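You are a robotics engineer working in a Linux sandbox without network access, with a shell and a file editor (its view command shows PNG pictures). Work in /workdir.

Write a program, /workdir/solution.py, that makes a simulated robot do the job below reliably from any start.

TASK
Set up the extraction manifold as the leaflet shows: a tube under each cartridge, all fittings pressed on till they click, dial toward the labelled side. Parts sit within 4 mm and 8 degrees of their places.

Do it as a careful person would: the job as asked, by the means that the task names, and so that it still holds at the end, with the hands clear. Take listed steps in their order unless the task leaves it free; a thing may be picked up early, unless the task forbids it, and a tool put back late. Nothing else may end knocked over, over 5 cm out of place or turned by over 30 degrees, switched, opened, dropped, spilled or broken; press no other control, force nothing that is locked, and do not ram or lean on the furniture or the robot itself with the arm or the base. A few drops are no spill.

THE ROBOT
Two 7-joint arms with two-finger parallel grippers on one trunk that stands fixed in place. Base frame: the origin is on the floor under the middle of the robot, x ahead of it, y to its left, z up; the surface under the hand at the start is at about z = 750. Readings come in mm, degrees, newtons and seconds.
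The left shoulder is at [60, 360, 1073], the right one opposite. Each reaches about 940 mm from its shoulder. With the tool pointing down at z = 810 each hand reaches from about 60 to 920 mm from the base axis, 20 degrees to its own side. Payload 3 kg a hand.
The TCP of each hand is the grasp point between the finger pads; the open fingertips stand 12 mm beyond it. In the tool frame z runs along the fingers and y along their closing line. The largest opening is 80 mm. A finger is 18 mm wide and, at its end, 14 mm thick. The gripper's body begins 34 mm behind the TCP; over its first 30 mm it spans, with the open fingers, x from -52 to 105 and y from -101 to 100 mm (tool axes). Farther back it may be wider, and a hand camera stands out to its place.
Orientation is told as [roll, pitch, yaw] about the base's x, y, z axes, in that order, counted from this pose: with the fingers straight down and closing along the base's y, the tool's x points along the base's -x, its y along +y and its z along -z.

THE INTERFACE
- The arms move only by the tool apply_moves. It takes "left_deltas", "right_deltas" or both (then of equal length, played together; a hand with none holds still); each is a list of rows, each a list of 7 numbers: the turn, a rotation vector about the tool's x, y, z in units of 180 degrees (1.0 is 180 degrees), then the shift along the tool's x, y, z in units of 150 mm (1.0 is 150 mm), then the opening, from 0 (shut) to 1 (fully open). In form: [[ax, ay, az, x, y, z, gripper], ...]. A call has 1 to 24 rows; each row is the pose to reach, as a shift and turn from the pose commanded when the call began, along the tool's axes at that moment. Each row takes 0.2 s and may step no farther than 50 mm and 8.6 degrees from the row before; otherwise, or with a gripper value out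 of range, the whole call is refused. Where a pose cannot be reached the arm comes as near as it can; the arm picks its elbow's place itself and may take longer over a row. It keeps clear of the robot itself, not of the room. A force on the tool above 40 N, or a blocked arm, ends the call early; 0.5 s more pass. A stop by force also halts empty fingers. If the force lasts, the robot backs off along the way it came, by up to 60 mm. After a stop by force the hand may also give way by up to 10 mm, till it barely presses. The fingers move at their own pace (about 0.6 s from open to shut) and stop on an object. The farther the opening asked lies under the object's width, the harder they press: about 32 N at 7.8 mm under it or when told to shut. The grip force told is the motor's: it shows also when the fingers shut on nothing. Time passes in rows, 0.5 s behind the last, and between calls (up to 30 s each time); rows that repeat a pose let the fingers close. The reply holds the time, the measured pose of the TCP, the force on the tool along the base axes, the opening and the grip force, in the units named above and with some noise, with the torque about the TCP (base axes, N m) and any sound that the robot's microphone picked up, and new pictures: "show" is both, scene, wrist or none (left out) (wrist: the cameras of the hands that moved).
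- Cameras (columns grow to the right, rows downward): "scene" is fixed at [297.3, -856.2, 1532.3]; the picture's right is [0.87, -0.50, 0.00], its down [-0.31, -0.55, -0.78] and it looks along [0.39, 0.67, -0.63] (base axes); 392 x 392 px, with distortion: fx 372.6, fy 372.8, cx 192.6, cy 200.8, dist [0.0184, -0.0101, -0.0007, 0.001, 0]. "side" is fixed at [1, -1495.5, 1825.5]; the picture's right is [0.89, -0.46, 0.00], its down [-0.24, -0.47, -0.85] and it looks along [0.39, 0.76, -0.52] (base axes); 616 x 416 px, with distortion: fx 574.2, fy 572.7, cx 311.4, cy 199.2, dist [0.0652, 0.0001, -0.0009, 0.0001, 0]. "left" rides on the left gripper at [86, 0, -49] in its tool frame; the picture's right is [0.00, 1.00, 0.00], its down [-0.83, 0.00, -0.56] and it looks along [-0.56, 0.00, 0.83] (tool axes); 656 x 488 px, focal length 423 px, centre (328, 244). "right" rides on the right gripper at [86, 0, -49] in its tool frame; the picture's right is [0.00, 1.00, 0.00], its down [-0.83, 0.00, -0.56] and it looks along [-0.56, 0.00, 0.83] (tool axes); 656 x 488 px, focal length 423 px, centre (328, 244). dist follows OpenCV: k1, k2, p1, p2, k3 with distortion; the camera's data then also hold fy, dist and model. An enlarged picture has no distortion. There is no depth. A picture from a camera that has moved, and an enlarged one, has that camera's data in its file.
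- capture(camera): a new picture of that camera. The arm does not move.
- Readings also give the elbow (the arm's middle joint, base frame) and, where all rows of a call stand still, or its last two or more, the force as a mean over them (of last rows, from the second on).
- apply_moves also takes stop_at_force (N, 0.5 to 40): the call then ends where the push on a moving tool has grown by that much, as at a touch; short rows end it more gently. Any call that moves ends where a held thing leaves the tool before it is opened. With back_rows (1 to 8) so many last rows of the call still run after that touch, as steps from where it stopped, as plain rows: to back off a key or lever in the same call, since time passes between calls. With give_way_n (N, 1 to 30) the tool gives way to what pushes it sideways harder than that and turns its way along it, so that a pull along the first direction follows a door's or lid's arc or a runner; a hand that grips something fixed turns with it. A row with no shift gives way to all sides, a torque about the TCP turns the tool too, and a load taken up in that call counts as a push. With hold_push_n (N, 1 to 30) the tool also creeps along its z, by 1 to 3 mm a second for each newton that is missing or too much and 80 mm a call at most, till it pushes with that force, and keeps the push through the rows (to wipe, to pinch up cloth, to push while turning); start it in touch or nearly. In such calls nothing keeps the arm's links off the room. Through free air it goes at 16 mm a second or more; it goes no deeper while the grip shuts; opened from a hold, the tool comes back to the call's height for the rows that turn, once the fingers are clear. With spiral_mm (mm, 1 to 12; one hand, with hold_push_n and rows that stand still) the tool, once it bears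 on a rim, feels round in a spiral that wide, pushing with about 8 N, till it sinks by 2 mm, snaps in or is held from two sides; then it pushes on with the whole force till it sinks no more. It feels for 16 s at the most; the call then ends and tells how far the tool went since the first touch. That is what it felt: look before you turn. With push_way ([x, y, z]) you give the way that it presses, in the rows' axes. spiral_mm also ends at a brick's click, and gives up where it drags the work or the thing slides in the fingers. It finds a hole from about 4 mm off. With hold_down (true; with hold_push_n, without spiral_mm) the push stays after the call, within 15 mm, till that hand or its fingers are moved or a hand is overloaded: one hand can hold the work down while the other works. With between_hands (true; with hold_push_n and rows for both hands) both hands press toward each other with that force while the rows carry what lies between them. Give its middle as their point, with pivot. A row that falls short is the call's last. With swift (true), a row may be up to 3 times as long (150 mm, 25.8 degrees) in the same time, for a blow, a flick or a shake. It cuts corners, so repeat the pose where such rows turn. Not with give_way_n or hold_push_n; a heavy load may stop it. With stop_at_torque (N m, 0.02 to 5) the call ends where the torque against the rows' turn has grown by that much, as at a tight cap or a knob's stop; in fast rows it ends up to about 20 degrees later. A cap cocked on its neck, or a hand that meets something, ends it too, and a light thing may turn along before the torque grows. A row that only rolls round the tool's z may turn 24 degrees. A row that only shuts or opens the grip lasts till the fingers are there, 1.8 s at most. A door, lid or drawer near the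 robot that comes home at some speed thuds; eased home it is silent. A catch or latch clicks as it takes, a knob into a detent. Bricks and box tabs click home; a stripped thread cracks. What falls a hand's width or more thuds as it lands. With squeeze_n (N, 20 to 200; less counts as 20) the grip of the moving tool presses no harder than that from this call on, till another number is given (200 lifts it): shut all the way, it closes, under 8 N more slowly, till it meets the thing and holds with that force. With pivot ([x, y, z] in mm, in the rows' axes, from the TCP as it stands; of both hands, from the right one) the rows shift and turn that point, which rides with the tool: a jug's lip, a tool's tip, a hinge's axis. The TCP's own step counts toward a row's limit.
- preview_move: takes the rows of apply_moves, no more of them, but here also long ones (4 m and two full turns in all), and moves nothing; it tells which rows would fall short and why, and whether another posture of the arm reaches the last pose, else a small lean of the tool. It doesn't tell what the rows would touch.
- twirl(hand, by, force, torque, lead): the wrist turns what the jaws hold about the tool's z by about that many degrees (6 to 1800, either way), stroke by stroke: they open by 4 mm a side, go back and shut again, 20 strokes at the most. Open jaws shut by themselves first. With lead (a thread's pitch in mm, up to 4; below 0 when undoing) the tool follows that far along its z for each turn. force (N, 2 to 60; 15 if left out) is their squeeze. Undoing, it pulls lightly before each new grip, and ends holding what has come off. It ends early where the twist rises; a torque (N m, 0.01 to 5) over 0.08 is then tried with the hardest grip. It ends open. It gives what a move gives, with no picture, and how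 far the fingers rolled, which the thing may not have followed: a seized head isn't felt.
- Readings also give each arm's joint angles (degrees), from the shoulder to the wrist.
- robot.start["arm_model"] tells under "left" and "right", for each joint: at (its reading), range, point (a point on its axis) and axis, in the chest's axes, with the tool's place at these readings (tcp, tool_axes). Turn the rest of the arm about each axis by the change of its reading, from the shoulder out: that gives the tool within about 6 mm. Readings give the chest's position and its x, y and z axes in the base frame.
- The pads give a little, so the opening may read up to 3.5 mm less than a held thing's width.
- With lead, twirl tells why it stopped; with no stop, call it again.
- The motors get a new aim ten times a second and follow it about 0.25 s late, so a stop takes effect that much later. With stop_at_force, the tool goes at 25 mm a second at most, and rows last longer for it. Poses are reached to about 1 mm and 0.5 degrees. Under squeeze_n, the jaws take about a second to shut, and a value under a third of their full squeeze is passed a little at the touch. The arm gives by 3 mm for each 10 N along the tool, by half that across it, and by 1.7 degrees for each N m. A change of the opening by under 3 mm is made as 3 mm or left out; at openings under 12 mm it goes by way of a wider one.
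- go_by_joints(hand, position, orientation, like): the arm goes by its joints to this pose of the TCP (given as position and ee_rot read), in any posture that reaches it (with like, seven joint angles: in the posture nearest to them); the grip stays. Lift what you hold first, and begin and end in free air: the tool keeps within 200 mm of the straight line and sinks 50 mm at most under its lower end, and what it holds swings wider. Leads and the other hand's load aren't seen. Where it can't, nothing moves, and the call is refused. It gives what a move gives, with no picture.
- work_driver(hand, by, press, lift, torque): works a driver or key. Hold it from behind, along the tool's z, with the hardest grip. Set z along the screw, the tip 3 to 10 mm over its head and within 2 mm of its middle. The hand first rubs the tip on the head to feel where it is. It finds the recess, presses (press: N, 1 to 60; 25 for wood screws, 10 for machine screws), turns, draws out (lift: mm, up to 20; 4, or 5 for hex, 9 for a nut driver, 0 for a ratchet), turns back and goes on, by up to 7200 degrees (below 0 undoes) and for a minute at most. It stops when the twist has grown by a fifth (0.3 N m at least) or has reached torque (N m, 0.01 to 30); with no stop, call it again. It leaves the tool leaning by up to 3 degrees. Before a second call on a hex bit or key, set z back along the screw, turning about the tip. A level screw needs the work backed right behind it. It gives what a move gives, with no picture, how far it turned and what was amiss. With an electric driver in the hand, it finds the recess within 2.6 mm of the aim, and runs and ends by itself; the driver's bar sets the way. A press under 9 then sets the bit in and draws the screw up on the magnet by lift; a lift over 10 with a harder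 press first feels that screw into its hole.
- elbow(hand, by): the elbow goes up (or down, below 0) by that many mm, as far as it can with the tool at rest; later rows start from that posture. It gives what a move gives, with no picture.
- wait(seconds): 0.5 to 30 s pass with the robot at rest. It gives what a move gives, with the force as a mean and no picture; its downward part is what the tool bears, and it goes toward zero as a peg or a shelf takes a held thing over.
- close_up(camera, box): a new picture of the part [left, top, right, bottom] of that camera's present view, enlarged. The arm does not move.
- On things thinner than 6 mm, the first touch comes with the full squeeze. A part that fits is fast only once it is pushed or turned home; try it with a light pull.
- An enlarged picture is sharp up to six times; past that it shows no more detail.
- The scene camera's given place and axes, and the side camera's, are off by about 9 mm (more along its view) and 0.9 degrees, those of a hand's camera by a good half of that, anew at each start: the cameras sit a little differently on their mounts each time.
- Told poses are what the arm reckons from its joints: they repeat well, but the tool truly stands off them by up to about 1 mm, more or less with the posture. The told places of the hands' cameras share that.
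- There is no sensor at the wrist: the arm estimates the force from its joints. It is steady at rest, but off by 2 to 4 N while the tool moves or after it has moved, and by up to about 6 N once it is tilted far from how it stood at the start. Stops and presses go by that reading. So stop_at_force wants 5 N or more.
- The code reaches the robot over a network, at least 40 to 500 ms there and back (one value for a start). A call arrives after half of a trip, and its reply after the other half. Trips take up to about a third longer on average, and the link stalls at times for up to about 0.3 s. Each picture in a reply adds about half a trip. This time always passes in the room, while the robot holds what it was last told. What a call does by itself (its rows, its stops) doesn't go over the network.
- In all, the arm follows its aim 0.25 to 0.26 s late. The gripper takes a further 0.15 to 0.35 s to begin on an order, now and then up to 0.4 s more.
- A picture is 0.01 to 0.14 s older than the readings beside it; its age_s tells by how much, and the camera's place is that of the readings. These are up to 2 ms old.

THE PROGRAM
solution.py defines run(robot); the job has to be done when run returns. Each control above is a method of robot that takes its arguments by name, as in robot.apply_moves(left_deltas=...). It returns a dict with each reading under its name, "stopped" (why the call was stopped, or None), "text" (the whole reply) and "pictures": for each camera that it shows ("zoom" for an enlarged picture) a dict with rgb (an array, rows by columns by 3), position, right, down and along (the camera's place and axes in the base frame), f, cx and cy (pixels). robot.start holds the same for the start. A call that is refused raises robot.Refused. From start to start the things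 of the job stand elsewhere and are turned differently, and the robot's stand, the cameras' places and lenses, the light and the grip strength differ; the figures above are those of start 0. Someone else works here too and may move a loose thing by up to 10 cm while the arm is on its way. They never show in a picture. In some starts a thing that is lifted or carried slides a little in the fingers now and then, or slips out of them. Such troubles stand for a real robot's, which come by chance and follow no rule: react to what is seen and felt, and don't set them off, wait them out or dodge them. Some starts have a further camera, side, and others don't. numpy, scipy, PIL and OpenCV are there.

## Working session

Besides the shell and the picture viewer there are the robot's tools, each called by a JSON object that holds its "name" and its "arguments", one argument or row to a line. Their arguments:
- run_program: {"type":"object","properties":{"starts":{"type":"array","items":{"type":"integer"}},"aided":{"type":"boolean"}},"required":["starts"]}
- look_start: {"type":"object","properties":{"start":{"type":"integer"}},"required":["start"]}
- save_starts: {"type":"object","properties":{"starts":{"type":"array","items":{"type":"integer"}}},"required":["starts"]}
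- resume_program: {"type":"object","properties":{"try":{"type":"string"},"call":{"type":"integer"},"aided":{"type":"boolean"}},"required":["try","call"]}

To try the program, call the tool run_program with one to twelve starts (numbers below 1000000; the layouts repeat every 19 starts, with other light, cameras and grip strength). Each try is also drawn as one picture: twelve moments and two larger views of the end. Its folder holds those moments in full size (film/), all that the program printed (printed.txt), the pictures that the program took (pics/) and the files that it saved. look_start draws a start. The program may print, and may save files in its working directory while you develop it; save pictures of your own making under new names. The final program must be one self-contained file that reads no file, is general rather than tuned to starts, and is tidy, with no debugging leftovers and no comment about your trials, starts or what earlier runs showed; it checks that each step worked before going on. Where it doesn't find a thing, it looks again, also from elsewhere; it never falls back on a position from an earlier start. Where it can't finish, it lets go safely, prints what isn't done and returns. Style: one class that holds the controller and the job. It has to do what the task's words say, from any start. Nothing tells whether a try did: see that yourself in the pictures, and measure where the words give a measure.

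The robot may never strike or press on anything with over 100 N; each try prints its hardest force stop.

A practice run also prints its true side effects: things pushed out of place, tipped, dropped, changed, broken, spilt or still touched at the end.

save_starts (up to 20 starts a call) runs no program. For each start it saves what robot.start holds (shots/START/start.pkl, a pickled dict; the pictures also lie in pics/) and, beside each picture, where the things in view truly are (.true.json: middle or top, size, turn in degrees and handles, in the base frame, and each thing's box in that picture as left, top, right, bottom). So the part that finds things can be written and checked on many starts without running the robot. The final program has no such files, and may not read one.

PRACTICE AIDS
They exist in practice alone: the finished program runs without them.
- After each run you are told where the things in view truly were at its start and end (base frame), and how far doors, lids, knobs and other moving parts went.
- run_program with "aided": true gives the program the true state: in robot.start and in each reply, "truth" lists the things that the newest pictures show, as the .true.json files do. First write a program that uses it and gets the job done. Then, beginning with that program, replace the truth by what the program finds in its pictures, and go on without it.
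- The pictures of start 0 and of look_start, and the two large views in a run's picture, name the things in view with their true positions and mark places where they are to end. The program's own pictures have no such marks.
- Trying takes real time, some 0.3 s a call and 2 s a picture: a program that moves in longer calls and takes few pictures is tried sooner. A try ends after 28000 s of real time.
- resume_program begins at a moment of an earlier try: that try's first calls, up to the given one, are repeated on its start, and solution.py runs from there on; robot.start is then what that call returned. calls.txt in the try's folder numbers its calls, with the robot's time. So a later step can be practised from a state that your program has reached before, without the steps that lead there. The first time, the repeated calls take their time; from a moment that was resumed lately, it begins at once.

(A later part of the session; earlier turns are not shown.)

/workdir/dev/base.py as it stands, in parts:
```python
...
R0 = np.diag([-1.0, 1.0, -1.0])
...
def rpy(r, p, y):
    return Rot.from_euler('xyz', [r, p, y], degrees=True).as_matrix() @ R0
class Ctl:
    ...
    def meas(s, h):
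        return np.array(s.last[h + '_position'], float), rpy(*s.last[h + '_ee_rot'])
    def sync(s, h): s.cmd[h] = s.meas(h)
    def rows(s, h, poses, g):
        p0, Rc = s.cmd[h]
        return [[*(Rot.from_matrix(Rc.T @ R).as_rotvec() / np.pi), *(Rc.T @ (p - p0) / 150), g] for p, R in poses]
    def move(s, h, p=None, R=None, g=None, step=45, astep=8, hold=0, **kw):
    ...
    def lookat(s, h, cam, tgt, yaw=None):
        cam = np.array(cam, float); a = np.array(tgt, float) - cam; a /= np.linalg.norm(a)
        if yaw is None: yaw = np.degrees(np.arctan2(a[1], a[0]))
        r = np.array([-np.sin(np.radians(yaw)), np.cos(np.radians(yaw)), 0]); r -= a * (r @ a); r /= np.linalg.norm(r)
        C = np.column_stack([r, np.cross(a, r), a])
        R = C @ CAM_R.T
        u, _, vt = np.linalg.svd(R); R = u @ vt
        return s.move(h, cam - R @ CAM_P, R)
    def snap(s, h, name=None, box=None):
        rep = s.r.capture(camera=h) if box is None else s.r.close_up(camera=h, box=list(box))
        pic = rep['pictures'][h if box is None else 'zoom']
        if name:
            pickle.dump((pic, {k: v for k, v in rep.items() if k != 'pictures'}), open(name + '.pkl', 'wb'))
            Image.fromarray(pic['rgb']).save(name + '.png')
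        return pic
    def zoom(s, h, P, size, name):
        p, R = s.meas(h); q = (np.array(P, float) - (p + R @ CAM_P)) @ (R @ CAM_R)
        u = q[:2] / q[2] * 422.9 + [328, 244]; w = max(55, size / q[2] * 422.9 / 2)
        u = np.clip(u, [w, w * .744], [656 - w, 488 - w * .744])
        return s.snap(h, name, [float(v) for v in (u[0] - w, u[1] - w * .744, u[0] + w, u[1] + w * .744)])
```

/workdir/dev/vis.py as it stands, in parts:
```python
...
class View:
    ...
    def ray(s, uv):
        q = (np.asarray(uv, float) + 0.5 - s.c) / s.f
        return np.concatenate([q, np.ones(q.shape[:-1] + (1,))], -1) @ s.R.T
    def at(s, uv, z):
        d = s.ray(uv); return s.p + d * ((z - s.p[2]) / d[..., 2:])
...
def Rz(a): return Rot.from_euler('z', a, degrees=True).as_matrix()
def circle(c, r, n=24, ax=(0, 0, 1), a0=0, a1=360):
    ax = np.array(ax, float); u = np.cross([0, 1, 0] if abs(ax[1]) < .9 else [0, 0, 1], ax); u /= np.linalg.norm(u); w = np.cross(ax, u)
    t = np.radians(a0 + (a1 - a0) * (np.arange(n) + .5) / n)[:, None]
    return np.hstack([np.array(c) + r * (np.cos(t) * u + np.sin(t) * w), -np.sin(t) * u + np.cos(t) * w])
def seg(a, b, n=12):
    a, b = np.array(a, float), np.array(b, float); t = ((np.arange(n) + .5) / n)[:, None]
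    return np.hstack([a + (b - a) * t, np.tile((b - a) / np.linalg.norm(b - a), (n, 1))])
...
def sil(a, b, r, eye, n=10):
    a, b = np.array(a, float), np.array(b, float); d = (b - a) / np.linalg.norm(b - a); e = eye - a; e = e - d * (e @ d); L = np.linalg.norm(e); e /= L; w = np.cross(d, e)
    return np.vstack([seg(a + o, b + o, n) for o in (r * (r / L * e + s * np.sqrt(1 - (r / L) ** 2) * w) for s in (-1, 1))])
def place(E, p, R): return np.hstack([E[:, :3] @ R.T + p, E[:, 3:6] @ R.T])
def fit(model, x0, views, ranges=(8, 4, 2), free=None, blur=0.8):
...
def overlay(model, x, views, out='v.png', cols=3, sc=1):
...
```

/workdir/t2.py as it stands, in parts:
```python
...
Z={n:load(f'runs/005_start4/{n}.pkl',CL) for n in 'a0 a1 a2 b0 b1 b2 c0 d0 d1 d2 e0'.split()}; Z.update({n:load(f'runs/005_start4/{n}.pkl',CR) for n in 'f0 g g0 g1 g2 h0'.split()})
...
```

View /workdir/v.png

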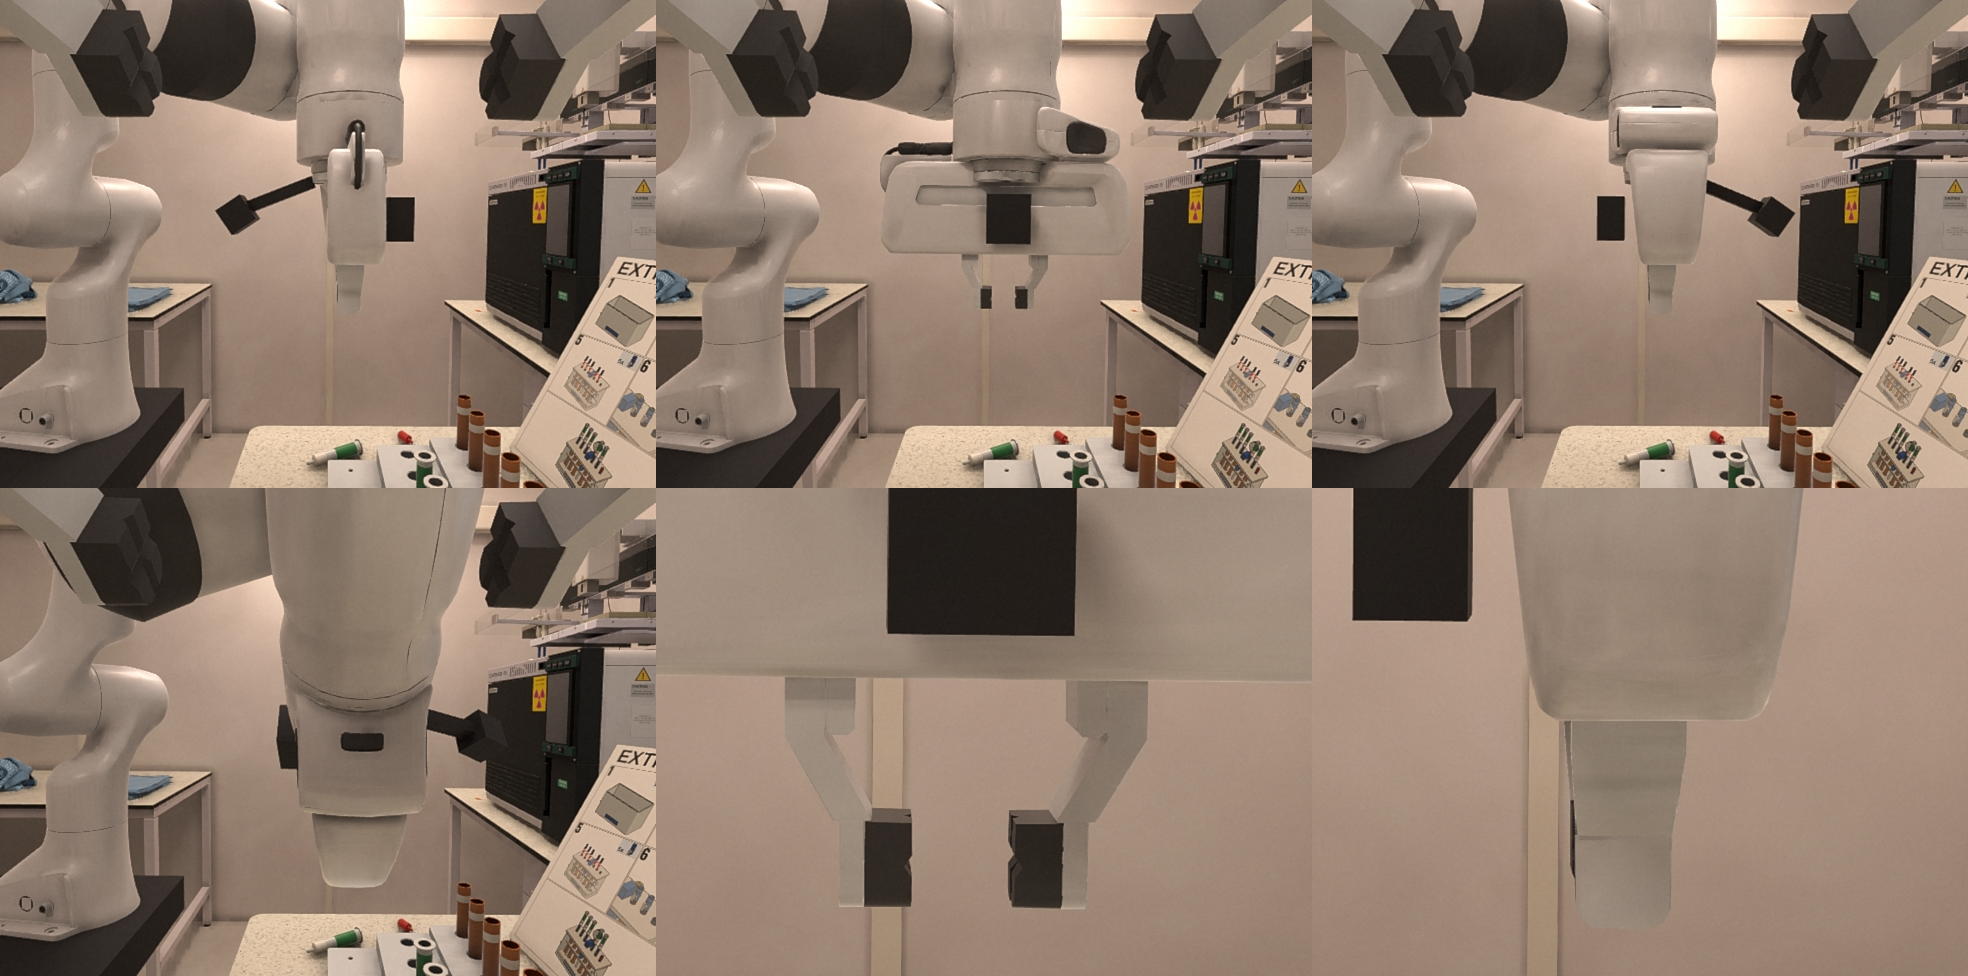

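```bash
cd /workdir; ls -ld --time-style=full-iso runs/*; cat > t4.py <<'E'
from t2 import *
def far(c,r,ax,e,n=12,sign=1):
    E=circle(c,r,36,ax); d=(E[:,:3]-c)@(np.array(e)-c)
    return E[np.argsort(sign*d)[:n]] if False else E
def lying(X,Y,Zc,a,el=0): 
    return np.array([X,Y,Zc]), Rot.from_euler('ZY',[a,90-el],degrees=True).as_matrix()   # local z -> direction a
def show(v,p,R,pts,name):
    # coordinates (s, lateral) in the plane through the axis facing the camera
    d=R[:,2]; e=v.p-p; n=e-d*(e@d); n/=np.linalg.norm(n); w=np.cross(d,n)
    out=[]
    for u,q in pts:
        r=v.ray([655-u%656,487-q%488]); P=v.p+r*((p-v.p)@n)/(r@n); out.append([(P-p)@d,(P-p)@w])
    print(name,np.round(out,1).tolist())
def stop(x,v):
    X,Y,Zc,a,r,L=x; p,R=lying(X,Y,Zc,a); e=(v.p-p)@R
    return place(np.vstack([sil([0,0,8.5],[0,0,13],r,e),sil([0,0,27],[0,0,35],r,e),circle([0,0,8],r,36),circle([0,0,8+L],r-.4,36),sil([0,0,1.5],[0,0,7],2,e)]),p,R)
x,m=fit(stop,[380.5,43,756,-76,6,29],[Z['a0'],Z['b0']],ranges=(5,3,1.5,1,.5)); print('stop',x,m)
p,R_=lying(*x[:4]); show(Z['a0'],p,R_,[(91,310),(173,220),(207,360),(162,124),(175,182),(349,82),(360,133),(220,168),(322,150),(265,353),(367,332),(405,165),(515,139),(550,275)],'stop')
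overlay(stop,x,[Z['a0'],Z['b0'],Z['b0']],'v.png')
def cart(x,v):
    X,Y,Zc,a,el,r,g0,g1,rf=x; p,R=lying(X,Y,Zc,a,el); e=(v.p-p)@R
    an=np.degrees(np.arctan2(e[1],e[0]))
    return place(np.vstack([sil([0,0,12],[0,0,68],r,e,20),circle([0,0,g0],r,12,a0=an-70,a1=an+70),circle([0,0,g1],r,12,a0=an-70,a1=an+70),circle([0,0,76.5],rf,24),sil([0,0,1.5],[0,0,7],2,e)]),p,R)
x,m=fit(cart,[402,97,757.5,-150,2.5,7.7,36,68,10.5],[Z['a1'],Z['b1']],ranges=(5,3,1.5,1,.5)); print('cart',x,m)
p,R_=lying(*x[:5]); show(Z['a1'],p,R_,[(200,515),(210,562),(188,593),(272,556),(229,666),(311,630),(270,742),(352,700),(360,907),(443,860),(364,950),(479,889),(367,958),(481,897)],'cart')
overlay(cart,x,[Z['a1'],Z['b1'],Z['b1']],'v2.png')
v=Z['c0']; A=v.at([655-(978-656),487-(548-488)],756.5); B=v.at([655-(712-656),487-(706-488)],756.5); print(A,B,np.linalg.norm(A-B))
d=(B-A)/np.linalg.norm(B-A); show(v,A,np.column_stack([d,d,d]),[(853,537),(929,661),(674,641),(753,770),(884,580),(908,620),(960,535),(983,572)],'plug')
def gauge(x,v):
    X,Y,Zc,a,r,t=x; e=(v.p-[X,Y,Zc])@Rz(a)
    return place(np.vstack([circle([0,0,0],r,36,(1,0,0)),sil([1,0,0],[t-1,0,0],r,e),circle([t,0,0],r,36,(1,0,0))]),[X,Y,Zc],Rz(a))
x,m=fit(gauge,[588.5,-15.5,828.5,0,21,15],[Z['d0'],Z['e0'],Z['f0']],ranges=(5,3,1.5,1,.5)); print('gauge',x,m)
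overlay(gauge,x,[Z['d0'],Z['e0'],Z['f0']],'v3.png')
up=np.eye(3)
show(Z['d0'],np.array([596,-16,793.]),up,[(260,333),(337,333),(261,370),(336,372),(274,325),(323,325),(295,202),(295,83),(295,70)],'gauge')
print('gback',Z['e0'].at([655-(930-656),487-107],846),Z['e0'].at([655-(930-656),487-127],849.5),Z['e0'].at([655-(930-656),487-307],849.5))
def rack(x,v):
    X,Y,a,z1,z2,z3,r1,r2,r3,x2,x3,xf,ya,yb,xa,xb=x
    E=[circle([0,42*k,z1],r1,10) for k in range(6)]+[circle([x2,42*k,z2],r2,20) for k in(4,5)]+[circle([x3,42*k,z3],r3,10,a0=120,a1=240) for k in range(1,6)]
    E+=[seg([xf,0,z1],[xf,210,z1]),seg([xa,0,z2],[xa,210,z2]),seg([xb,0,z3],[xb,210,z3])]+[seg([a_,y,z],[b_,y,z],6) for y in(ya,yb) for a_,b_,z in((-20,25,z1),(40,90,z2),(105,155,z3))]
    return place(np.vstack(E),[X,Y,0],Rz(a))
x,m=fit(rack,[461.7,-16,0,763.5,782.5,793,2.7,8.5,9,68,134,-27,-19,230,34,99],list(L.values()),ranges=(5,3,1.5,1)); print('rack',x,m)
show(Z['d1'],np.array([596,26,754.]),up,[(0,0)],'')
Image.fromarray(np.vstack([np.hstack([np.array(Image.open('v.png'))[:,:1312],np.array(Image.open('v2.png'))[:,:656]]),np.hstack([np.array(Image.open('v3.png'))[:,:656],Z['d1'].rgb[::-1,::-1],Z['d2'].rgb[::-1,::-1]])])).save('v.png')
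E
python3 t4.py
```

```text
drwxr-xr-x 4 agent agent 4096 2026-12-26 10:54:05.744772278 +0000 runs/002_start0
drwxr-xr-x 4 agent agent 4096 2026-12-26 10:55:38.684776198 +0000 runs/003_start0
drwxr-xr-x 4 agent agent 4096 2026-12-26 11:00:42.892789029 +0000 runs/004_start4
drwxr-xr-x 4 agent agent 4096 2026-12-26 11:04:50.972799493 +0000 runs/005_start4
drwxr-xr-x 4 agent agent 4096 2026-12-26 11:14:27.308823802 +0000 runs/006_start4
stop [380.53  42.55 757.31 -74.96   5.    30.09] 0.06555994696031515
stop [[-0.7, 3.5], [7.6, -1.8], [7.3, 9.9], [8.8, -9.6], [8.6, -4.7], [24.4, -8.9], [24.2, -4.7], [12.4, -4.9], [20.8, -4.1], [12.0, 10.6], [20.4, 11.1], [27.0, -1.2], [36.2, -0.9], [36.0, 10.5]]
cart [ 402.12   96.79  757.15 -150.25    2.44    7.72   38.95   68.82   10.44] 0.03482964439661942
cart [[-0.3, -0.7], [7.5, 1.6], [10.4, 7.2], [11.4, -7.7], [24.3, 7.2], [25.5, -7.3], [38.5, 7.4], [39.0, -7.5], [69.0, 7.6], [69.3, -7.7], [75.2, 10.4], [76.3, -10.5], [76.5, 10.6], [77.6, -10.1]]
[552.21 272.56 756.5 ] [539.29 294.31 756.5 ] 25.30301073804415
plug [[8.4, 5.9], [8.2, -5.9], [25.2, 6.1], [25.2, -6.2], [8.0, 1.7], [8.0, -2.1], [0.7, 1.7], [0.6, -1.9]]
gauge [587.11 -13.89 828.81   0.87  20.88  17.67] 0.08333264885929356
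gauge [[7.4, -8.6], [7.2, 4.6], [-0.0, -8.6], [-0.6, 4.4], [8.9, -6.2], [8.8, 2.2], [31.8, -2.3], [52.0, -2.0], [54.1, -2.0]]
gback [604.99 -13.82 846.  ] [602.85 -13.9  849.5 ] [586.81 -13.85 849.5 ]
rack [461.74 -15.96  -0.06 763.17 783.47 794.16   1.95   7.87   9.59  67.85 134.51 -27.09 -19.39 231.1   32.98  97.72] 0.1589069322115594
 [[113.1, -44.0]]
```

View /workdir/v.png

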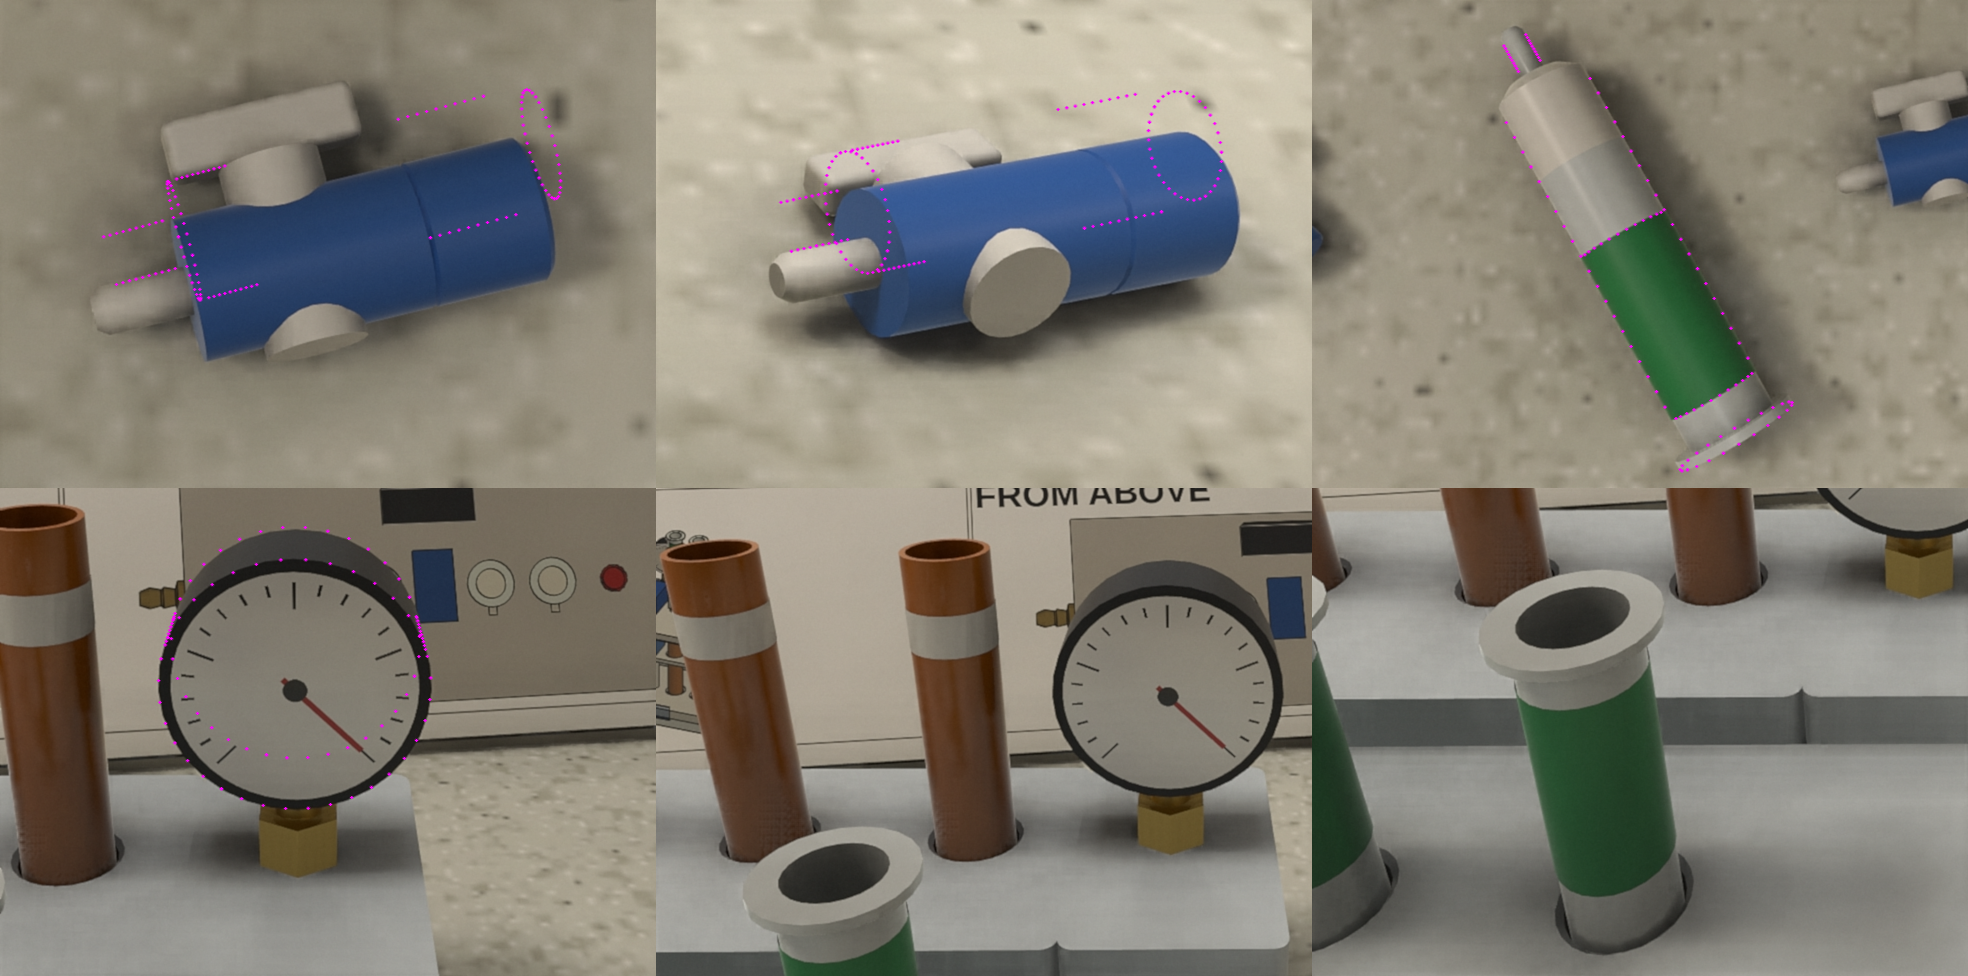

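```bash
cd /workdir; cat > dev/e2.py <<'E'
import json
def pose(yaw, tilt, roll=0):
    return Rot.from_euler('ZYX', [yaw, tilt, roll], degrees=True).as_matrix() @ R0
def run(robot):
    c = Ctl(robot); log = []
    cur = {h: np.array([*c.cmd[h][0], 0, 0, 0.]) for h in ('left', 'right')}
    def go(h, *x):
        x = np.array(x, float); a = cur[h]
        n = int(max(np.linalg.norm(x[:3] - a[:3]) / 45, np.abs(x[3:] - a[3:]).sum() / 8)) + 1
        P = [a + (x - a) * k / n for k in range(1, n + 1)]
        poses = [(p[:3], pose(*p[3:])) for p in P]
        while poses:
            ch, poses = poses[:24], poses[24:]
            c.last = robot.apply_moves(**{h + '_deltas': [[float(v) for v in r] for r in c.rows(h, ch, 1.0)]}); c.cmd[h] = ch[-1]
            if c.last['stopped'] or np.linalg.norm(c.meas(h)[0] - ch[-1][0]) > 4: print('!!', c.last['text'][:400]); c.sync(h)
        cur[h] = x
        log.append([h, x.tolist(), c.last[h + '_joint angles'], c.last[h + '_position'], c.last[h + '_ee_rot'], c.last[h + '_elbow']]); print(*log[-1][:5], c.last['time_s'])
    def look(h, cam, tgt, yaw):
        c.lookat(h, cam, tgt, yaw); c.move(h, hold=1)
    go('left', 350, 480, 1100, 0, 0, 0)
    for x in [(462,-100,950,0,0,0),(462,-100,950,90,0,0),(462,-100,950,180,0,0),(462,-100,950,180,45,0),(400,-100,870,180,45,0),(462,-100,950,90,45,0),(400,-100,900,90,45,0),(400,-100,950,90,-45,0),(400,-100,950,45,-45,0),(450,-50,950,0,-45,0),(450,-50,880,0,-45,0),(450,-50,950,-60,-45,0),(450,-50,950,-80,0,0),(700,-300,980,0,0,0),(800,-250,980,90,0,0),(840,-300,980,90,0,0),(880,-400,980,0,-20,0),(700,-300,980,0,0,0),(462,-100,950,0,0,0)]:
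        go('right', *x)
    c.move('right', [462,-200,1000], R0)
    look('right', [330, -216, 900], [518, -216, 770], 0); c.snap('right', 't0'); c.zoom('right', [518, -216, 770], 120, 't0z')
    look('right', [400, -100, 950], [566, -100, 780], 0); c.zoom('right', [566, -100, 780], 70, 't1z');  c.zoom('right', [518, -216, 770], 120, 't1y')
    look('right', [566, -60, 1020], [566, -100, 780], 0); c.zoom('right', [566, -100, 780], 70, 't2z'); c.zoom('right', [566, -115, 872], 130, 't2r')
    look('right', [520, -300, 1020], [566, -320, 872], 0); c.zoom('right', [566, -315, 872], 130, 't3r')
    json.dump(log, open('log.json', 'w'))
E
cat dev/base.py dev/e2.py > solution.py
```

```text
(no output)
```

{"name": "run_program", "arguments": {
  "starts": [4],
  "aided": true
}}

```text
start 4: the program ran to its end; ended at 72 s after 36 calls; force stops 0; side effects: none; picture: runs/007_start4/film.png
truly, at the start (base frame, mm): glass manifold tank middle [566.0, -205.0, 811.0], turned -90.0 degrees; white tube carrier middle [467.0, -526.0, 805.0], turned -93.0 degrees; white manifold lid middle [582.0, -532.0, 775.0], turned -93.0 degrees; amber test tube middle [596.0, 194.0, 804.0], turned -90.0 degrees; amber test tube middle [596.0, 152.0, 804.0], turned -90.0 degrees; amber test tube middle [596.0, 110.0, 804.0], turned -90.0 degrees; amber test tube middle [596.0, 68.0, 804.0], turned -90.0 degrees; amber test tube middle [596.0, 26.0, 804.0], turned -90.0 degrees; blue stopcock middle [385.0, 25.0, 755.0], turned 14.0 degrees; green sorbent cartridge middle [369.0, 78.0, 759.0], turned 30.0 degrees; blue stopcock middle [379.0, 143.0, 755.0], turned -44.0 degrees; green sorbent cartridge middle [443.0, 236.0, 759.0], turned -153.0 degrees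; blue stopcock middle [418.0, -73.0, 755.0], turned 18.0 degrees; green sorbent cartridge middle [530.0, 110.0, 792.0], turned -90.0 degrees; blue stopcock middle [481.0, -91.0, 755.0], turned 164.0 degrees; green sorbent cartridge middle [530.0, 68.0, 792.0], turned -90.0 degrees
truly, at the end (base frame, mm): glass manifold tank middle [566.0, -205.0, 811.0], turned -90.0 degrees; white tube carrier middle [467.0, -526.0, 805.0], turned -93.0 degrees; white manifold lid middle [582.0, -532.0, 775.0], turned -93.0 degrees; amber test tube middle [596.0, 194.0, 804.0], turned -90.0 degrees; amber test tube middle [596.0, 152.0, 804.0], turned -90.0 degrees; amber test tube middle [596.0, 110.0, 804.0], turned -90.0 degrees; amber test tube middle [596.0, 68.0, 804.0], turned -90.0 degrees; amber test tube middle [596.0, 26.0, 804.0], turned -90.0 degrees; blue stopcock middle [385.0, 25.0, 755.0], turned 14.0 degrees; green sorbent cartridge middle [369.0, 78.0, 759.0], turned 30.0 degrees; blue stopcock middle [379.0, 143.0, 755.0], turned -44.0 degrees; green sorbent cartridge middle [443.0, 236.0, 759.0], turned -153.0 degrees; blue stopcock middle [418.0, -73.0, 755.0], turned 18.0 degrees; green sorbent cartridge middle [530.0, 110.0, 792.0], turned -90.0 degrees; blue stopcock middle [481.0, -91.0, 755.0], turned 164.0 degrees; green sorbent cartridge middle [530.0, 68.0, 792.0], turned -90.0 degrees
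right [462.0, -100.0, 950.0, 90.0, 0.0, 0.0] [11.3, -1.7, 21.7, 140.3, 0.8, 41.0, -57.6] [461.3, -100.4, 950.1] [-0.2, -0.1, 89.9] 9.6
right [462.0, -100.0, 950.0, 180.0, 0.0, 0.0] [13.2, -1.5, 19.7, 140.2, 0.6, 41.2, -147.6] [461.5, -100.3, 949.9] [0.0, 0.1, -179.9] 12.9
right [462.0, -100.0, 950.0, 180.0, 45.0, 0.0] [-6.1, -6.3, 38.5, 148.8, -99.4, 19.4, -53.3] [461.6, -99.9, 950.2] [-0.2, 45.1, 179.8] 15.1
right [400.0, -100.0, 870.0, 180.0, 45.0, 0.0] [-1.5, 2.5, 42.5, 154.2, -113.4, 31.8, -32.7] [399.2, -99.9, 870.2] [-0.1, 45.1, 179.9] 16.7
right [462.0, -100.0, 950.0, 90.0, 45.0, 0.0] [5.8, 21.1, 42.0, 116.5, -40.4, 89.4, -23.4] [461.4, -100.4, 949.6] [0.0, 44.9, 90.0] 19.9
right [400.0, -100.0, 900.0, 90.0, 45.0, 0.0] [7.5, 20.8, 43.2, 126.0, -39.2, 83.3, -15.7] [399.0, -100.0, 899.6] [-0.1, 45.0, 90.2] 21.3
right [400.0, -100.0, 950.0, 90.0, -45.0, 0.0] [10.4, -11.8, 18.5, 155.7, 80.6, 42.6, -127.8] [399.9, -100.0, 949.7] [-0.1, -45.1, 90.2] 24.5
right [400.0, -100.0, 950.0, 45.0, -45.0, 0.0] [9.8, -12.1, 34.4, 152.5, 143.5, 9.4, -139.7] [400.0, -100.7, 949.7] [0.1, -44.9, 44.5] 26.5
right [450.0, -50.0, 950.0, 0.0, -45.0, 0.0] [-61.0, -37.1, 110.1, 124.9, 164.9, -16.2, -104.8] [449.3, -50.1, 949.8] [0.0, -45.2, -0.1] 28.7
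right [450.0, -50.0, 880.0, 0.0, -45.0, 0.0] [-65.9, -45.9, 118.3, 125.8, 164.8, -8.7, -96.5] [449.4, -50.7, 879.7] [0.1, -45.3, 0.1] 30.1
right [450.0, -50.0, 950.0, -60.0, -45.0, 0.0] [-49.9, -81.5, 91.9, 125.8, 40.3, 67.9, 76.4] [449.6, -50.9, 950.0] [-0.2, -45.1, -60.0] 34.4
right [450.0, -50.0, 950.0, -80.0, 0.0, 0.0] [-56.4, -59.0, 87.1, 131.0, 64.0, 72.0, 76.0] [449.4, -50.0, 950.0] [0.2, -0.1, -80.1] 37.0
right [700.0, -300.0, 980.0, 0.0, 0.0, 0.0] [-117.6, -46.8, 108.6, 100.4, 47.5, 69.1, -22.6] [699.8, -299.3, 980.0] [-0.1, -0.2, 0.1] 40.9
right [800.0, -250.0, 980.0, 90.0, 0.0, 0.0] [-140.8, -53.4, 129.1, 67.9, 39.9, 75.6, -98.9] [800.0, -249.6, 979.8] [-0.2, 0.2, 90.3] 44.1
right [840.0, -300.0, 980.0, 90.0, 0.0, 0.0] [-154.0, -61.8, 131.5, 48.7, 41.8, 82.8, -98.7] [840.0, -299.2, 979.9] [0.1, -0.1, 90.1] 45.5
right [880.0, -400.0, 980.0, 0.0, -20.0, 0.0] [-150.3, -61.1, 123.0, 65.9, 58.1, 57.9, -26.0] [879.8, -399.3, 980.2] [0.1, -20.1, 0.0] 49.1
right [700.0, -300.0, 980.0, 0.0, 0.0, 0.0] [-119.4, -43.9, 111.7, 100.4, 44.0, 67.5, -20.7] [700.3, -300.2, 980.5] [-0.2, 0.0, -0.1] 51.7
right [462.0, -100.0, 950.0, 0.0, 0.0, 0.0] [-56.1, -36.9, 87.6, 136.9, 46.4, 55.2, 0.3] [461.5, -99.9, 950.2] [-0.3, -0.3, -0.2] 53.9
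```

```bash
cd /workdir; cat > dev/e2.py <<'E'
import time
def run(robot):
    c = Ctl(robot); print('begin', time.strftime('%X'))
    def T(name, f):
        t = time.time(); s = c.last['time_s']; r = f()
        if isinstance(r, dict) and 'time_s' in r: c.last = r
        print(name, 'real %.1f' % (time.time() - t), 'sim %.1f' % (c.last['time_s'] - s), c.last.get('right_joint angles'), c.last.get('right_position'))
    T('move', lambda: c.move('right', [450, -400, 1100], R0))
    T('move', lambda: c.move('right', [450, -100, 1100], R0, step=15))
    T('swift', lambda: c.move('right', [450, -400, 1100], rpy(0, 0, 90), step=140, astep=24, swift=True))
    T('joints', lambda: robot.go_by_joints(hand='right', position=[450, -400, 1100], orientation=[0, 0, 0], like=[0, -15, 0, 135, 0, 60, 0]))
    T('joints', lambda: robot.go_by_joints(hand='right', position=[600, -150, 1000], orientation=[0, -30, 90], like=[20, 10, 0, 120, 50, 60, -100]))
    T('joints', lambda: robot.go_by_joints(hand='right', position=[600, -150, 1000], orientation=[0, -30, 90], like=[-20, 20, 50, 120, 20, 60, -80]))
    T('capture', lambda: robot.capture(camera='right'))
    T('zoom', lambda: robot.close_up(camera='right', box=[100, 100, 300, 250]))
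    T('preview', lambda: robot.preview_move(right_deltas=[[0, 0, 0, 0, 0, -1, 1]]))
    T('wait', lambda: robot.wait(seconds=5))
    c.sync('right')
    T('show', lambda: c.move('right', show='wrist'))
    print(c.last['pictures'].keys(), 'end', time.strftime('%X'))
E
cat dev/base.py dev/e2.py > solution.py
```

```text
(no output)
```

{"name": "run_program", "arguments": {
  "starts": [4,0,1],
  "aided": true
}}

```text
start 4: the program ran to its end; ended at 25 s after 11 calls; force stops 0; side effects: none; picture: runs/008_start4/film.png
truly, at the start (base frame, mm): glass manifold tank middle [566.0, -205.0, 811.0], turned -90.0 degrees; white tube carrier middle [467.0, -526.0, 805.0], turned -93.0 degrees; white manifold lid middle [582.0, -532.0, 775.0], turned -93.0 degrees; amber test tube middle [596.0, 194.0, 804.0], turned -90.0 degrees; amber test tube middle [596.0, 152.0, 804.0], turned -90.0 degrees; amber test tube middle [596.0, 110.0, 804.0], turned -90.0 degrees; amber test tube middle [596.0, 68.0, 804.0], turned -90.0 degrees; amber test tube middle [596.0, 26.0, 804.0], turned -90.0 degrees; blue stopcock middle [385.0, 25.0, 755.0], turned 14.0 degrees; green sorbent cartridge middle [369.0, 78.0, 759.0], turned 30.0 degrees; blue stopcock middle [379.0, 143.0, 755.0], turned -44.0 degrees; green sorbent cartridge middle [443.0, 236.0, 759.0], turned -153.0 degrees; blue stopcock middle [418.0, -73.0, 755.0], turned 18.0 degrees; green sorbent cartridge middle [530.0, 110.0, 792.0], turned -90.0 degrees; blue stopcock middle [481.0, -91.0, 755.0], turned 164.0 degrees; green sorbent cartridge middle [530.0, 68.0, 792.0], turned -90.0 degrees
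truly, at the end (base frame, mm): glass manifold tank middle [566.0, -205.0, 811.0], turned -90.0 degrees; white tube carrier middle [467.0, -526.0, 805.0], turned -93.0 degrees; white manifold lid middle [582.0, -532.0, 775.0], turned -93.0 degrees; amber test tube middle [596.0, 194.0, 804.0], turned -90.0 degrees; amber test tube middle [596.0, 152.0, 804.0], turned -90.0 degrees; amber test tube middle [596.0, 110.0, 804.0], turned -90.0 degrees; amber test tube middle [596.0, 68.0, 804.0], turned -90.0 degrees; amber test tube middle [596.0, 26.0, 804.0], turned -90.0 degrees; blue stopcock middle [385.0, 25.0, 755.0], turned 14.0 degrees; green sorbent cartridge middle [369.0, 78.0, 759.0], turned 30.0 degrees; blue stopcock middle [379.0, 143.0, 755.0], turned -44.0 degrees; green sorbent cartridge middle [443.0, 236.0, 759.0], turned -153.0 degrees; blue stopcock middle [418.0, -73.0, 755.0], turned 18.0 degrees; green sorbent cartridge middle [530.0, 110.0, 792.0], turned -90.0 degrees; blue stopcock middle [481.0, -91.0, 755.0], turned 164.0 degrees; green sorbent cartridge middle [530.0, 68.0, 792.0], turned -90.0 degrees
begin 11:24:41
move real 1.8 sim 1.2 [-6.6, -28.9, 0.6, 143.2, 0.3, 65.6, -6.2] [449.6, -400.3, 1100.1]
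move real 6.7 sim 4.8 [6.4, -16.5, 25.4, 130.4, 7.6, 64.8, 27.5] [449.9, -100.3, 1100.2]
swift real 3.8 sim 1.8 [32.7, -35.3, -33.9, 142.5, -19.7, 69.0, -79.5] [449.3, -400.0, 1099.9]
joints real 3.7 sim 2.7 [-6.2, -28.7, 0.3, 143.0, 0.1, 65.8, -5.8] [449.9, -400.1, 1099.6]
joints real 5.3 sim 3.3 [22.9, 7.8, -8.0, 122.6, 41.2, 49.1, -102.4] [599.9, -149.5, 999.9]
joints real 4.7 sim 2.6 [-32.0, 11.3, 48.7, 123.8, 29.5, 44.2, -94.8] [600.0, -150.0, 999.6]
capture real 2.6 sim 0.0 [-32.0, 11.3, 48.7, 123.8, 29.5, 44.2, -94.8] [600.0, -150.0, 999.6]
zoom real 1.5 sim 0.0 [-32.0, 11.3, 48.7, 123.8, 29.5, 44.2, -94.8] [600.0, -150.0, 999.6]
preview real 0.7 sim 0.0 [-32.0, 11.3, 48.7, 123.8, 29.5, 44.2, -94.8] [600.0, -150.0, 999.6]
wait real 6.6 sim 7.1 [-32.0, 11.3, 48.7, 123.8, 29.5, 44.2, -94.9] [600.0, -149.9, 999.6]
show real 3.2 sim 1.0 [-32.0, 11.3, 48.7, 123.8, 29.5, 44.2, -94.9] [600.0, -149.8, 999.6]
dict_keys(['right']) end 11:25:22

start 0: the program ran to its end; ended at 23 s after 11 calls; force stops 0; side effects: none; picture: runs/008_start0/film.png
truly, at the start (base frame, mm): glass manifold tank middle [772.0, -186.0, 811.0], turned -94.0 degrees; white tube carrier middle [681.0, -486.0, 805.0], turned -93.0 degrees; white manifold lid middle [796.0, -493.0, 775.0], turned -93.0 degrees; amber test tube middle [796.0, 194.0, 804.0], turned -90.0 degrees; amber test tube middle [796.0, 152.0, 804.0], turned -90.0 degrees; amber test tube middle [796.0, 110.0, 804.0], turned -90.0 degrees; amber test tube middle [796.0, 68.0, 804.0], turned -90.0 degrees; amber test tube middle [796.0, 26.0, 804.0], turned -90.0 degrees; blue stopcock middle [662.0, 274.0, 755.0], turned 30.0 degrees; green sorbent cartridge middle [587.0, -226.0, 759.0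], turned -54.0 degrees; blue stopcock middle [595.0, 26.0, 755.0], turned -19.0 degrees; green sorbent cartridge middle [587.0, 83.0, 759.0], turned -179.0 degrees; blue stopcock middle [622.0, 159.0, 755.0], turned 12.0 degrees; green sorbent cartridge middle [730.0, 110.0, 792.0], turned -90.0 degrees; blue stopcock middle [637.0, -125.0, 755.0], turned 107.0 degrees; green sorbent cartridge middle [730.0, 68.0, 792.0], turned -90.0 degrees
truly, at the end (base frame, mm): glass manifold tank middle [772.0, -186.0, 811.0], turned -94.0 degrees; white tube carrier middle [681.0, -486.0, 805.0], turned -93.0 degrees; white manifold lid middle [796.0, -493.0, 775.0], turned -93.0 degrees; amber test tube middle [796.0, 194.0, 804.0], turned -90.0 degrees; amber test tube middle [796.0, 152.0, 804.0], turned -90.0 degrees; amber test tube middle [796.0, 110.0, 804.0], turned -90.0 degrees; amber test tube middle [796.0, 68.0, 804.0], turned -90.0 degrees; amber test tube middle [796.0, 26.0, 804.0], turned -90.0 degrees; blue stopcock middle [662.0, 274.0, 755.0], turned 30.0 degrees; green sorbent cartridge middle [587.0, -226.0, 759.0], turned -54.0 degrees; blue stopcock middle [595.0, 26.0, 755.0], turned -19.0 degrees; green sorbent cartridge middle [587.0, 83.0, 759.0], turned -179.0 degrees; blue stopcock middle [622.0, 159.0, 755.0], turned 12.0 degrees; green sorbent cartridge middle [730.0, 110.0, 792.0], turned -90.0 degrees; blue stopcock middle [637.0, -125.0, 755.0], turned 107.0 degrees; green sorbent cartridge middle [730.0, 68.0, 792.0], turned -90.0 degrees
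begin 11:24:43
move real 2.5 sim 1.6 [0.3, -28.9, -5.5, 143.1, -2.9, 65.9, -3.5] [449.7, -399.4, 1099.4]
move real 6.4 sim 4.6 [13.3, -15.5, 19.1, 130.4, 5.3, 64.7, 29.4] [450.0, -99.8, 1099.7]
swift real 3.3 sim 1.6 [35.5, -36.1, -36.1, 142.1, -21.5, 69.9, -77.6] [449.6, -400.4, 1099.4]
joints real 4.1 sim 2.5 [-6.4, -28.7, 0.5, 143.1, 0.2, 65.8, -6.0] [450.0, -399.9, 1099.5]
joints real 4.4 sim 3.0 [22.9, 8.0, -8.1, 122.5, 41.5, 49.4, -102.7] [600.4, -150.0, 1000.0]
joints real 4.3 sim 2.4 [-31.2, 11.0, 47.9, 123.7, 29.9, 44.4, -95.2] [600.3, -150.3, 1000.5]
capture real 1.5 sim 0.0 [-31.2, 11.0, 47.9, 123.7, 29.9, 44.4, -95.2] [600.3, -150.3, 1000.5]
zoom real 1.1 sim 0.0 [-31.2, 11.0, 47.9, 123.7, 29.9, 44.4, -95.2] [600.3, -150.3, 1000.5]
preview real 0.3 sim 0.0 [-31.2, 11.0, 47.9, 123.7, 29.9, 44.4, -95.2] [600.3, -150.3, 1000.5]
wait real 6.5 sim 6.1 [-31.2, 11.0, 47.8, 123.7, 30.0, 44.4, -95.3] [600.3, -150.2, 1000.5]
show real 2.7 sim 0.8 [-31.2, 11.0, 47.8, 123.7, 30.0, 44.4, -95.3] [600.3, -150.2, 1000.5]
dict_keys(['right']) end 11:25:20

start 1: the program ran to its end; ended at 24 s after 11 calls; force stops 0; side effects: none; picture: runs/008_start1/film.png
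truly, at the start (base frame, mm): glass manifold tank middle [770.0, -300.0, 811.0], turned -90.0 degrees; white tube carrier middle [680.0, -619.0, 805.0], turned -84.0 degrees; white manifold lid middle [794.0, -607.0, 775.0], turned -84.0 degrees; amber test tube middle [796.0, 94.0, 804.0], turned -90.0 degrees; amber test tube middle [796.0, 52.0, 804.0], turned -90.0 degrees; amber test tube middle [796.0, 10.0, 804.0], turned -90.0 degrees; amber test tube middle [796.0, -32.0, 804.0], turned -90.0 degrees; amber test tube middle [796.0, -74.0, 804.0], turned -90.0 degrees; blue stopcock middle [776.0, -164.0, 755.0], turned -29.0 degrees; green sorbent cartridge middle [589.0, 161.0, 759.0], turned -40.0 degrees; blue stopcock middle [600.0, 80.0, 755.0], turned 15.0 degrees; green sorbent cartridge middle [587.0, -7.0, 759.0], turned -35.0 degrees; blue stopcock middle [667.0, -304.0, 755.0], turned 167.0 degrees; green sorbent cartridge middle [730.0, 10.0, 792.0], turned -90.0 degrees; blue stopcock middle [686.0, 143.0, 755.0], turned -101.0 degrees; green sorbent cartridge middle [730.0, -32.0, 792.0], turned -90.0 degrees
truly, at the end (base frame, mm): glass manifold tank middle [770.0, -300.0, 811.0], turned -90.0 degrees; white tube carrier middle [680.0, -619.0, 805.0], turned -84.0 degrees; white manifold lid middle [794.0, -607.0, 775.0], turned -84.0 degrees; amber test tube middle [796.0, 94.0, 804.0], turned -90.0 degrees; amber test tube middle [796.0, 52.0, 804.0], turned -90.0 degrees; amber test tube middle [796.0, 10.0, 804.0], turned -90.0 degrees; amber test tube middle [796.0, -32.0, 804.0], turned -90.0 degrees; amber test tube middle [796.0, -74.0, 804.0], turned -90.0 degrees; blue stopcock middle [776.0, -164.0, 755.0], turned -29.0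 degrees; green sorbent cartridge middle [589.0, 161.0, 759.0], turned -40.0 degrees; blue stopcock middle [600.0, 80.0, 755.0], turned 15.0 degrees; green sorbent cartridge middle [587.0, -7.0, 759.0], turned -35.0 degrees; blue stopcock middle [667.0, -304.0, 755.0], turned 167.0 degrees; green sorbent cartridge middle [730.0, 10.0, 792.0], turned -90.0 degrees; blue stopcock middle [686.0, 143.0, 755.0], turned -101.0 degrees; green sorbent cartridge middle [730.0, -32.0, 792.0], turned -90.0 degrees
begin 11:24:41
move real 1.9 sim 1.3 [-6.6, -28.9, 0.6, 143.3, 0.4, 65.5, -6.1] [450.0, -400.2, 1099.1]
move real 6.3 sim 4.7 [6.4, -16.4, 25.4, 130.4, 7.6, 64.8, 27.7] [449.5, -99.7, 1100.2]
swift real 3.1 sim 1.7 [32.8, -35.3, -34.1, 142.5, -19.6, 68.9, -79.6] [449.6, -399.5, 1099.3]
joints real 4.0 sim 2.6 [-6.5, -28.8, 0.6, 143.0, 0.3, 65.9, -6.1] [449.6, -400.1, 1100.3]
joints real 4.4 sim 3.3 [23.3, 7.8, -8.5, 122.7, 41.5, 49.3, -102.7] [599.5, -149.9, 1000.2]
joints real 4.6 sim 2.6 [-31.4, 11.1, 48.0, 123.7, 29.9, 44.5, -95.1] [599.6, -149.9, 999.7]
capture real 2.4 sim 0.0 [-31.4, 11.1, 48.0, 123.7, 29.9, 44.5, -95.1] [599.6, -149.9, 999.7]
zoom real 1.4 sim 0.0 [-31.4, 11.1, 48.0, 123.7, 29.9, 44.5, -95.1] [599.6, -149.9, 999.7]
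preview real 0.7 sim 0.0 [-31.4, 11.1, 48.0, 123.7, 29.9, 44.5, -95.1] [599.6, -149.9, 999.7]
wait real 6.8 sim 6.8 [-31.3, 11.1, 48.0, 123.7, 29.9, 44.5, -95.1] [599.6, -149.7, 999.7]
show real 3.0 sim 0.9 [-31.3, 11.1, 48.0, 123.7, 29.9, 44.5, -95.1] [599.6, -149.7, 999.7]
dict_keys(['right']) end 11:25:19
```

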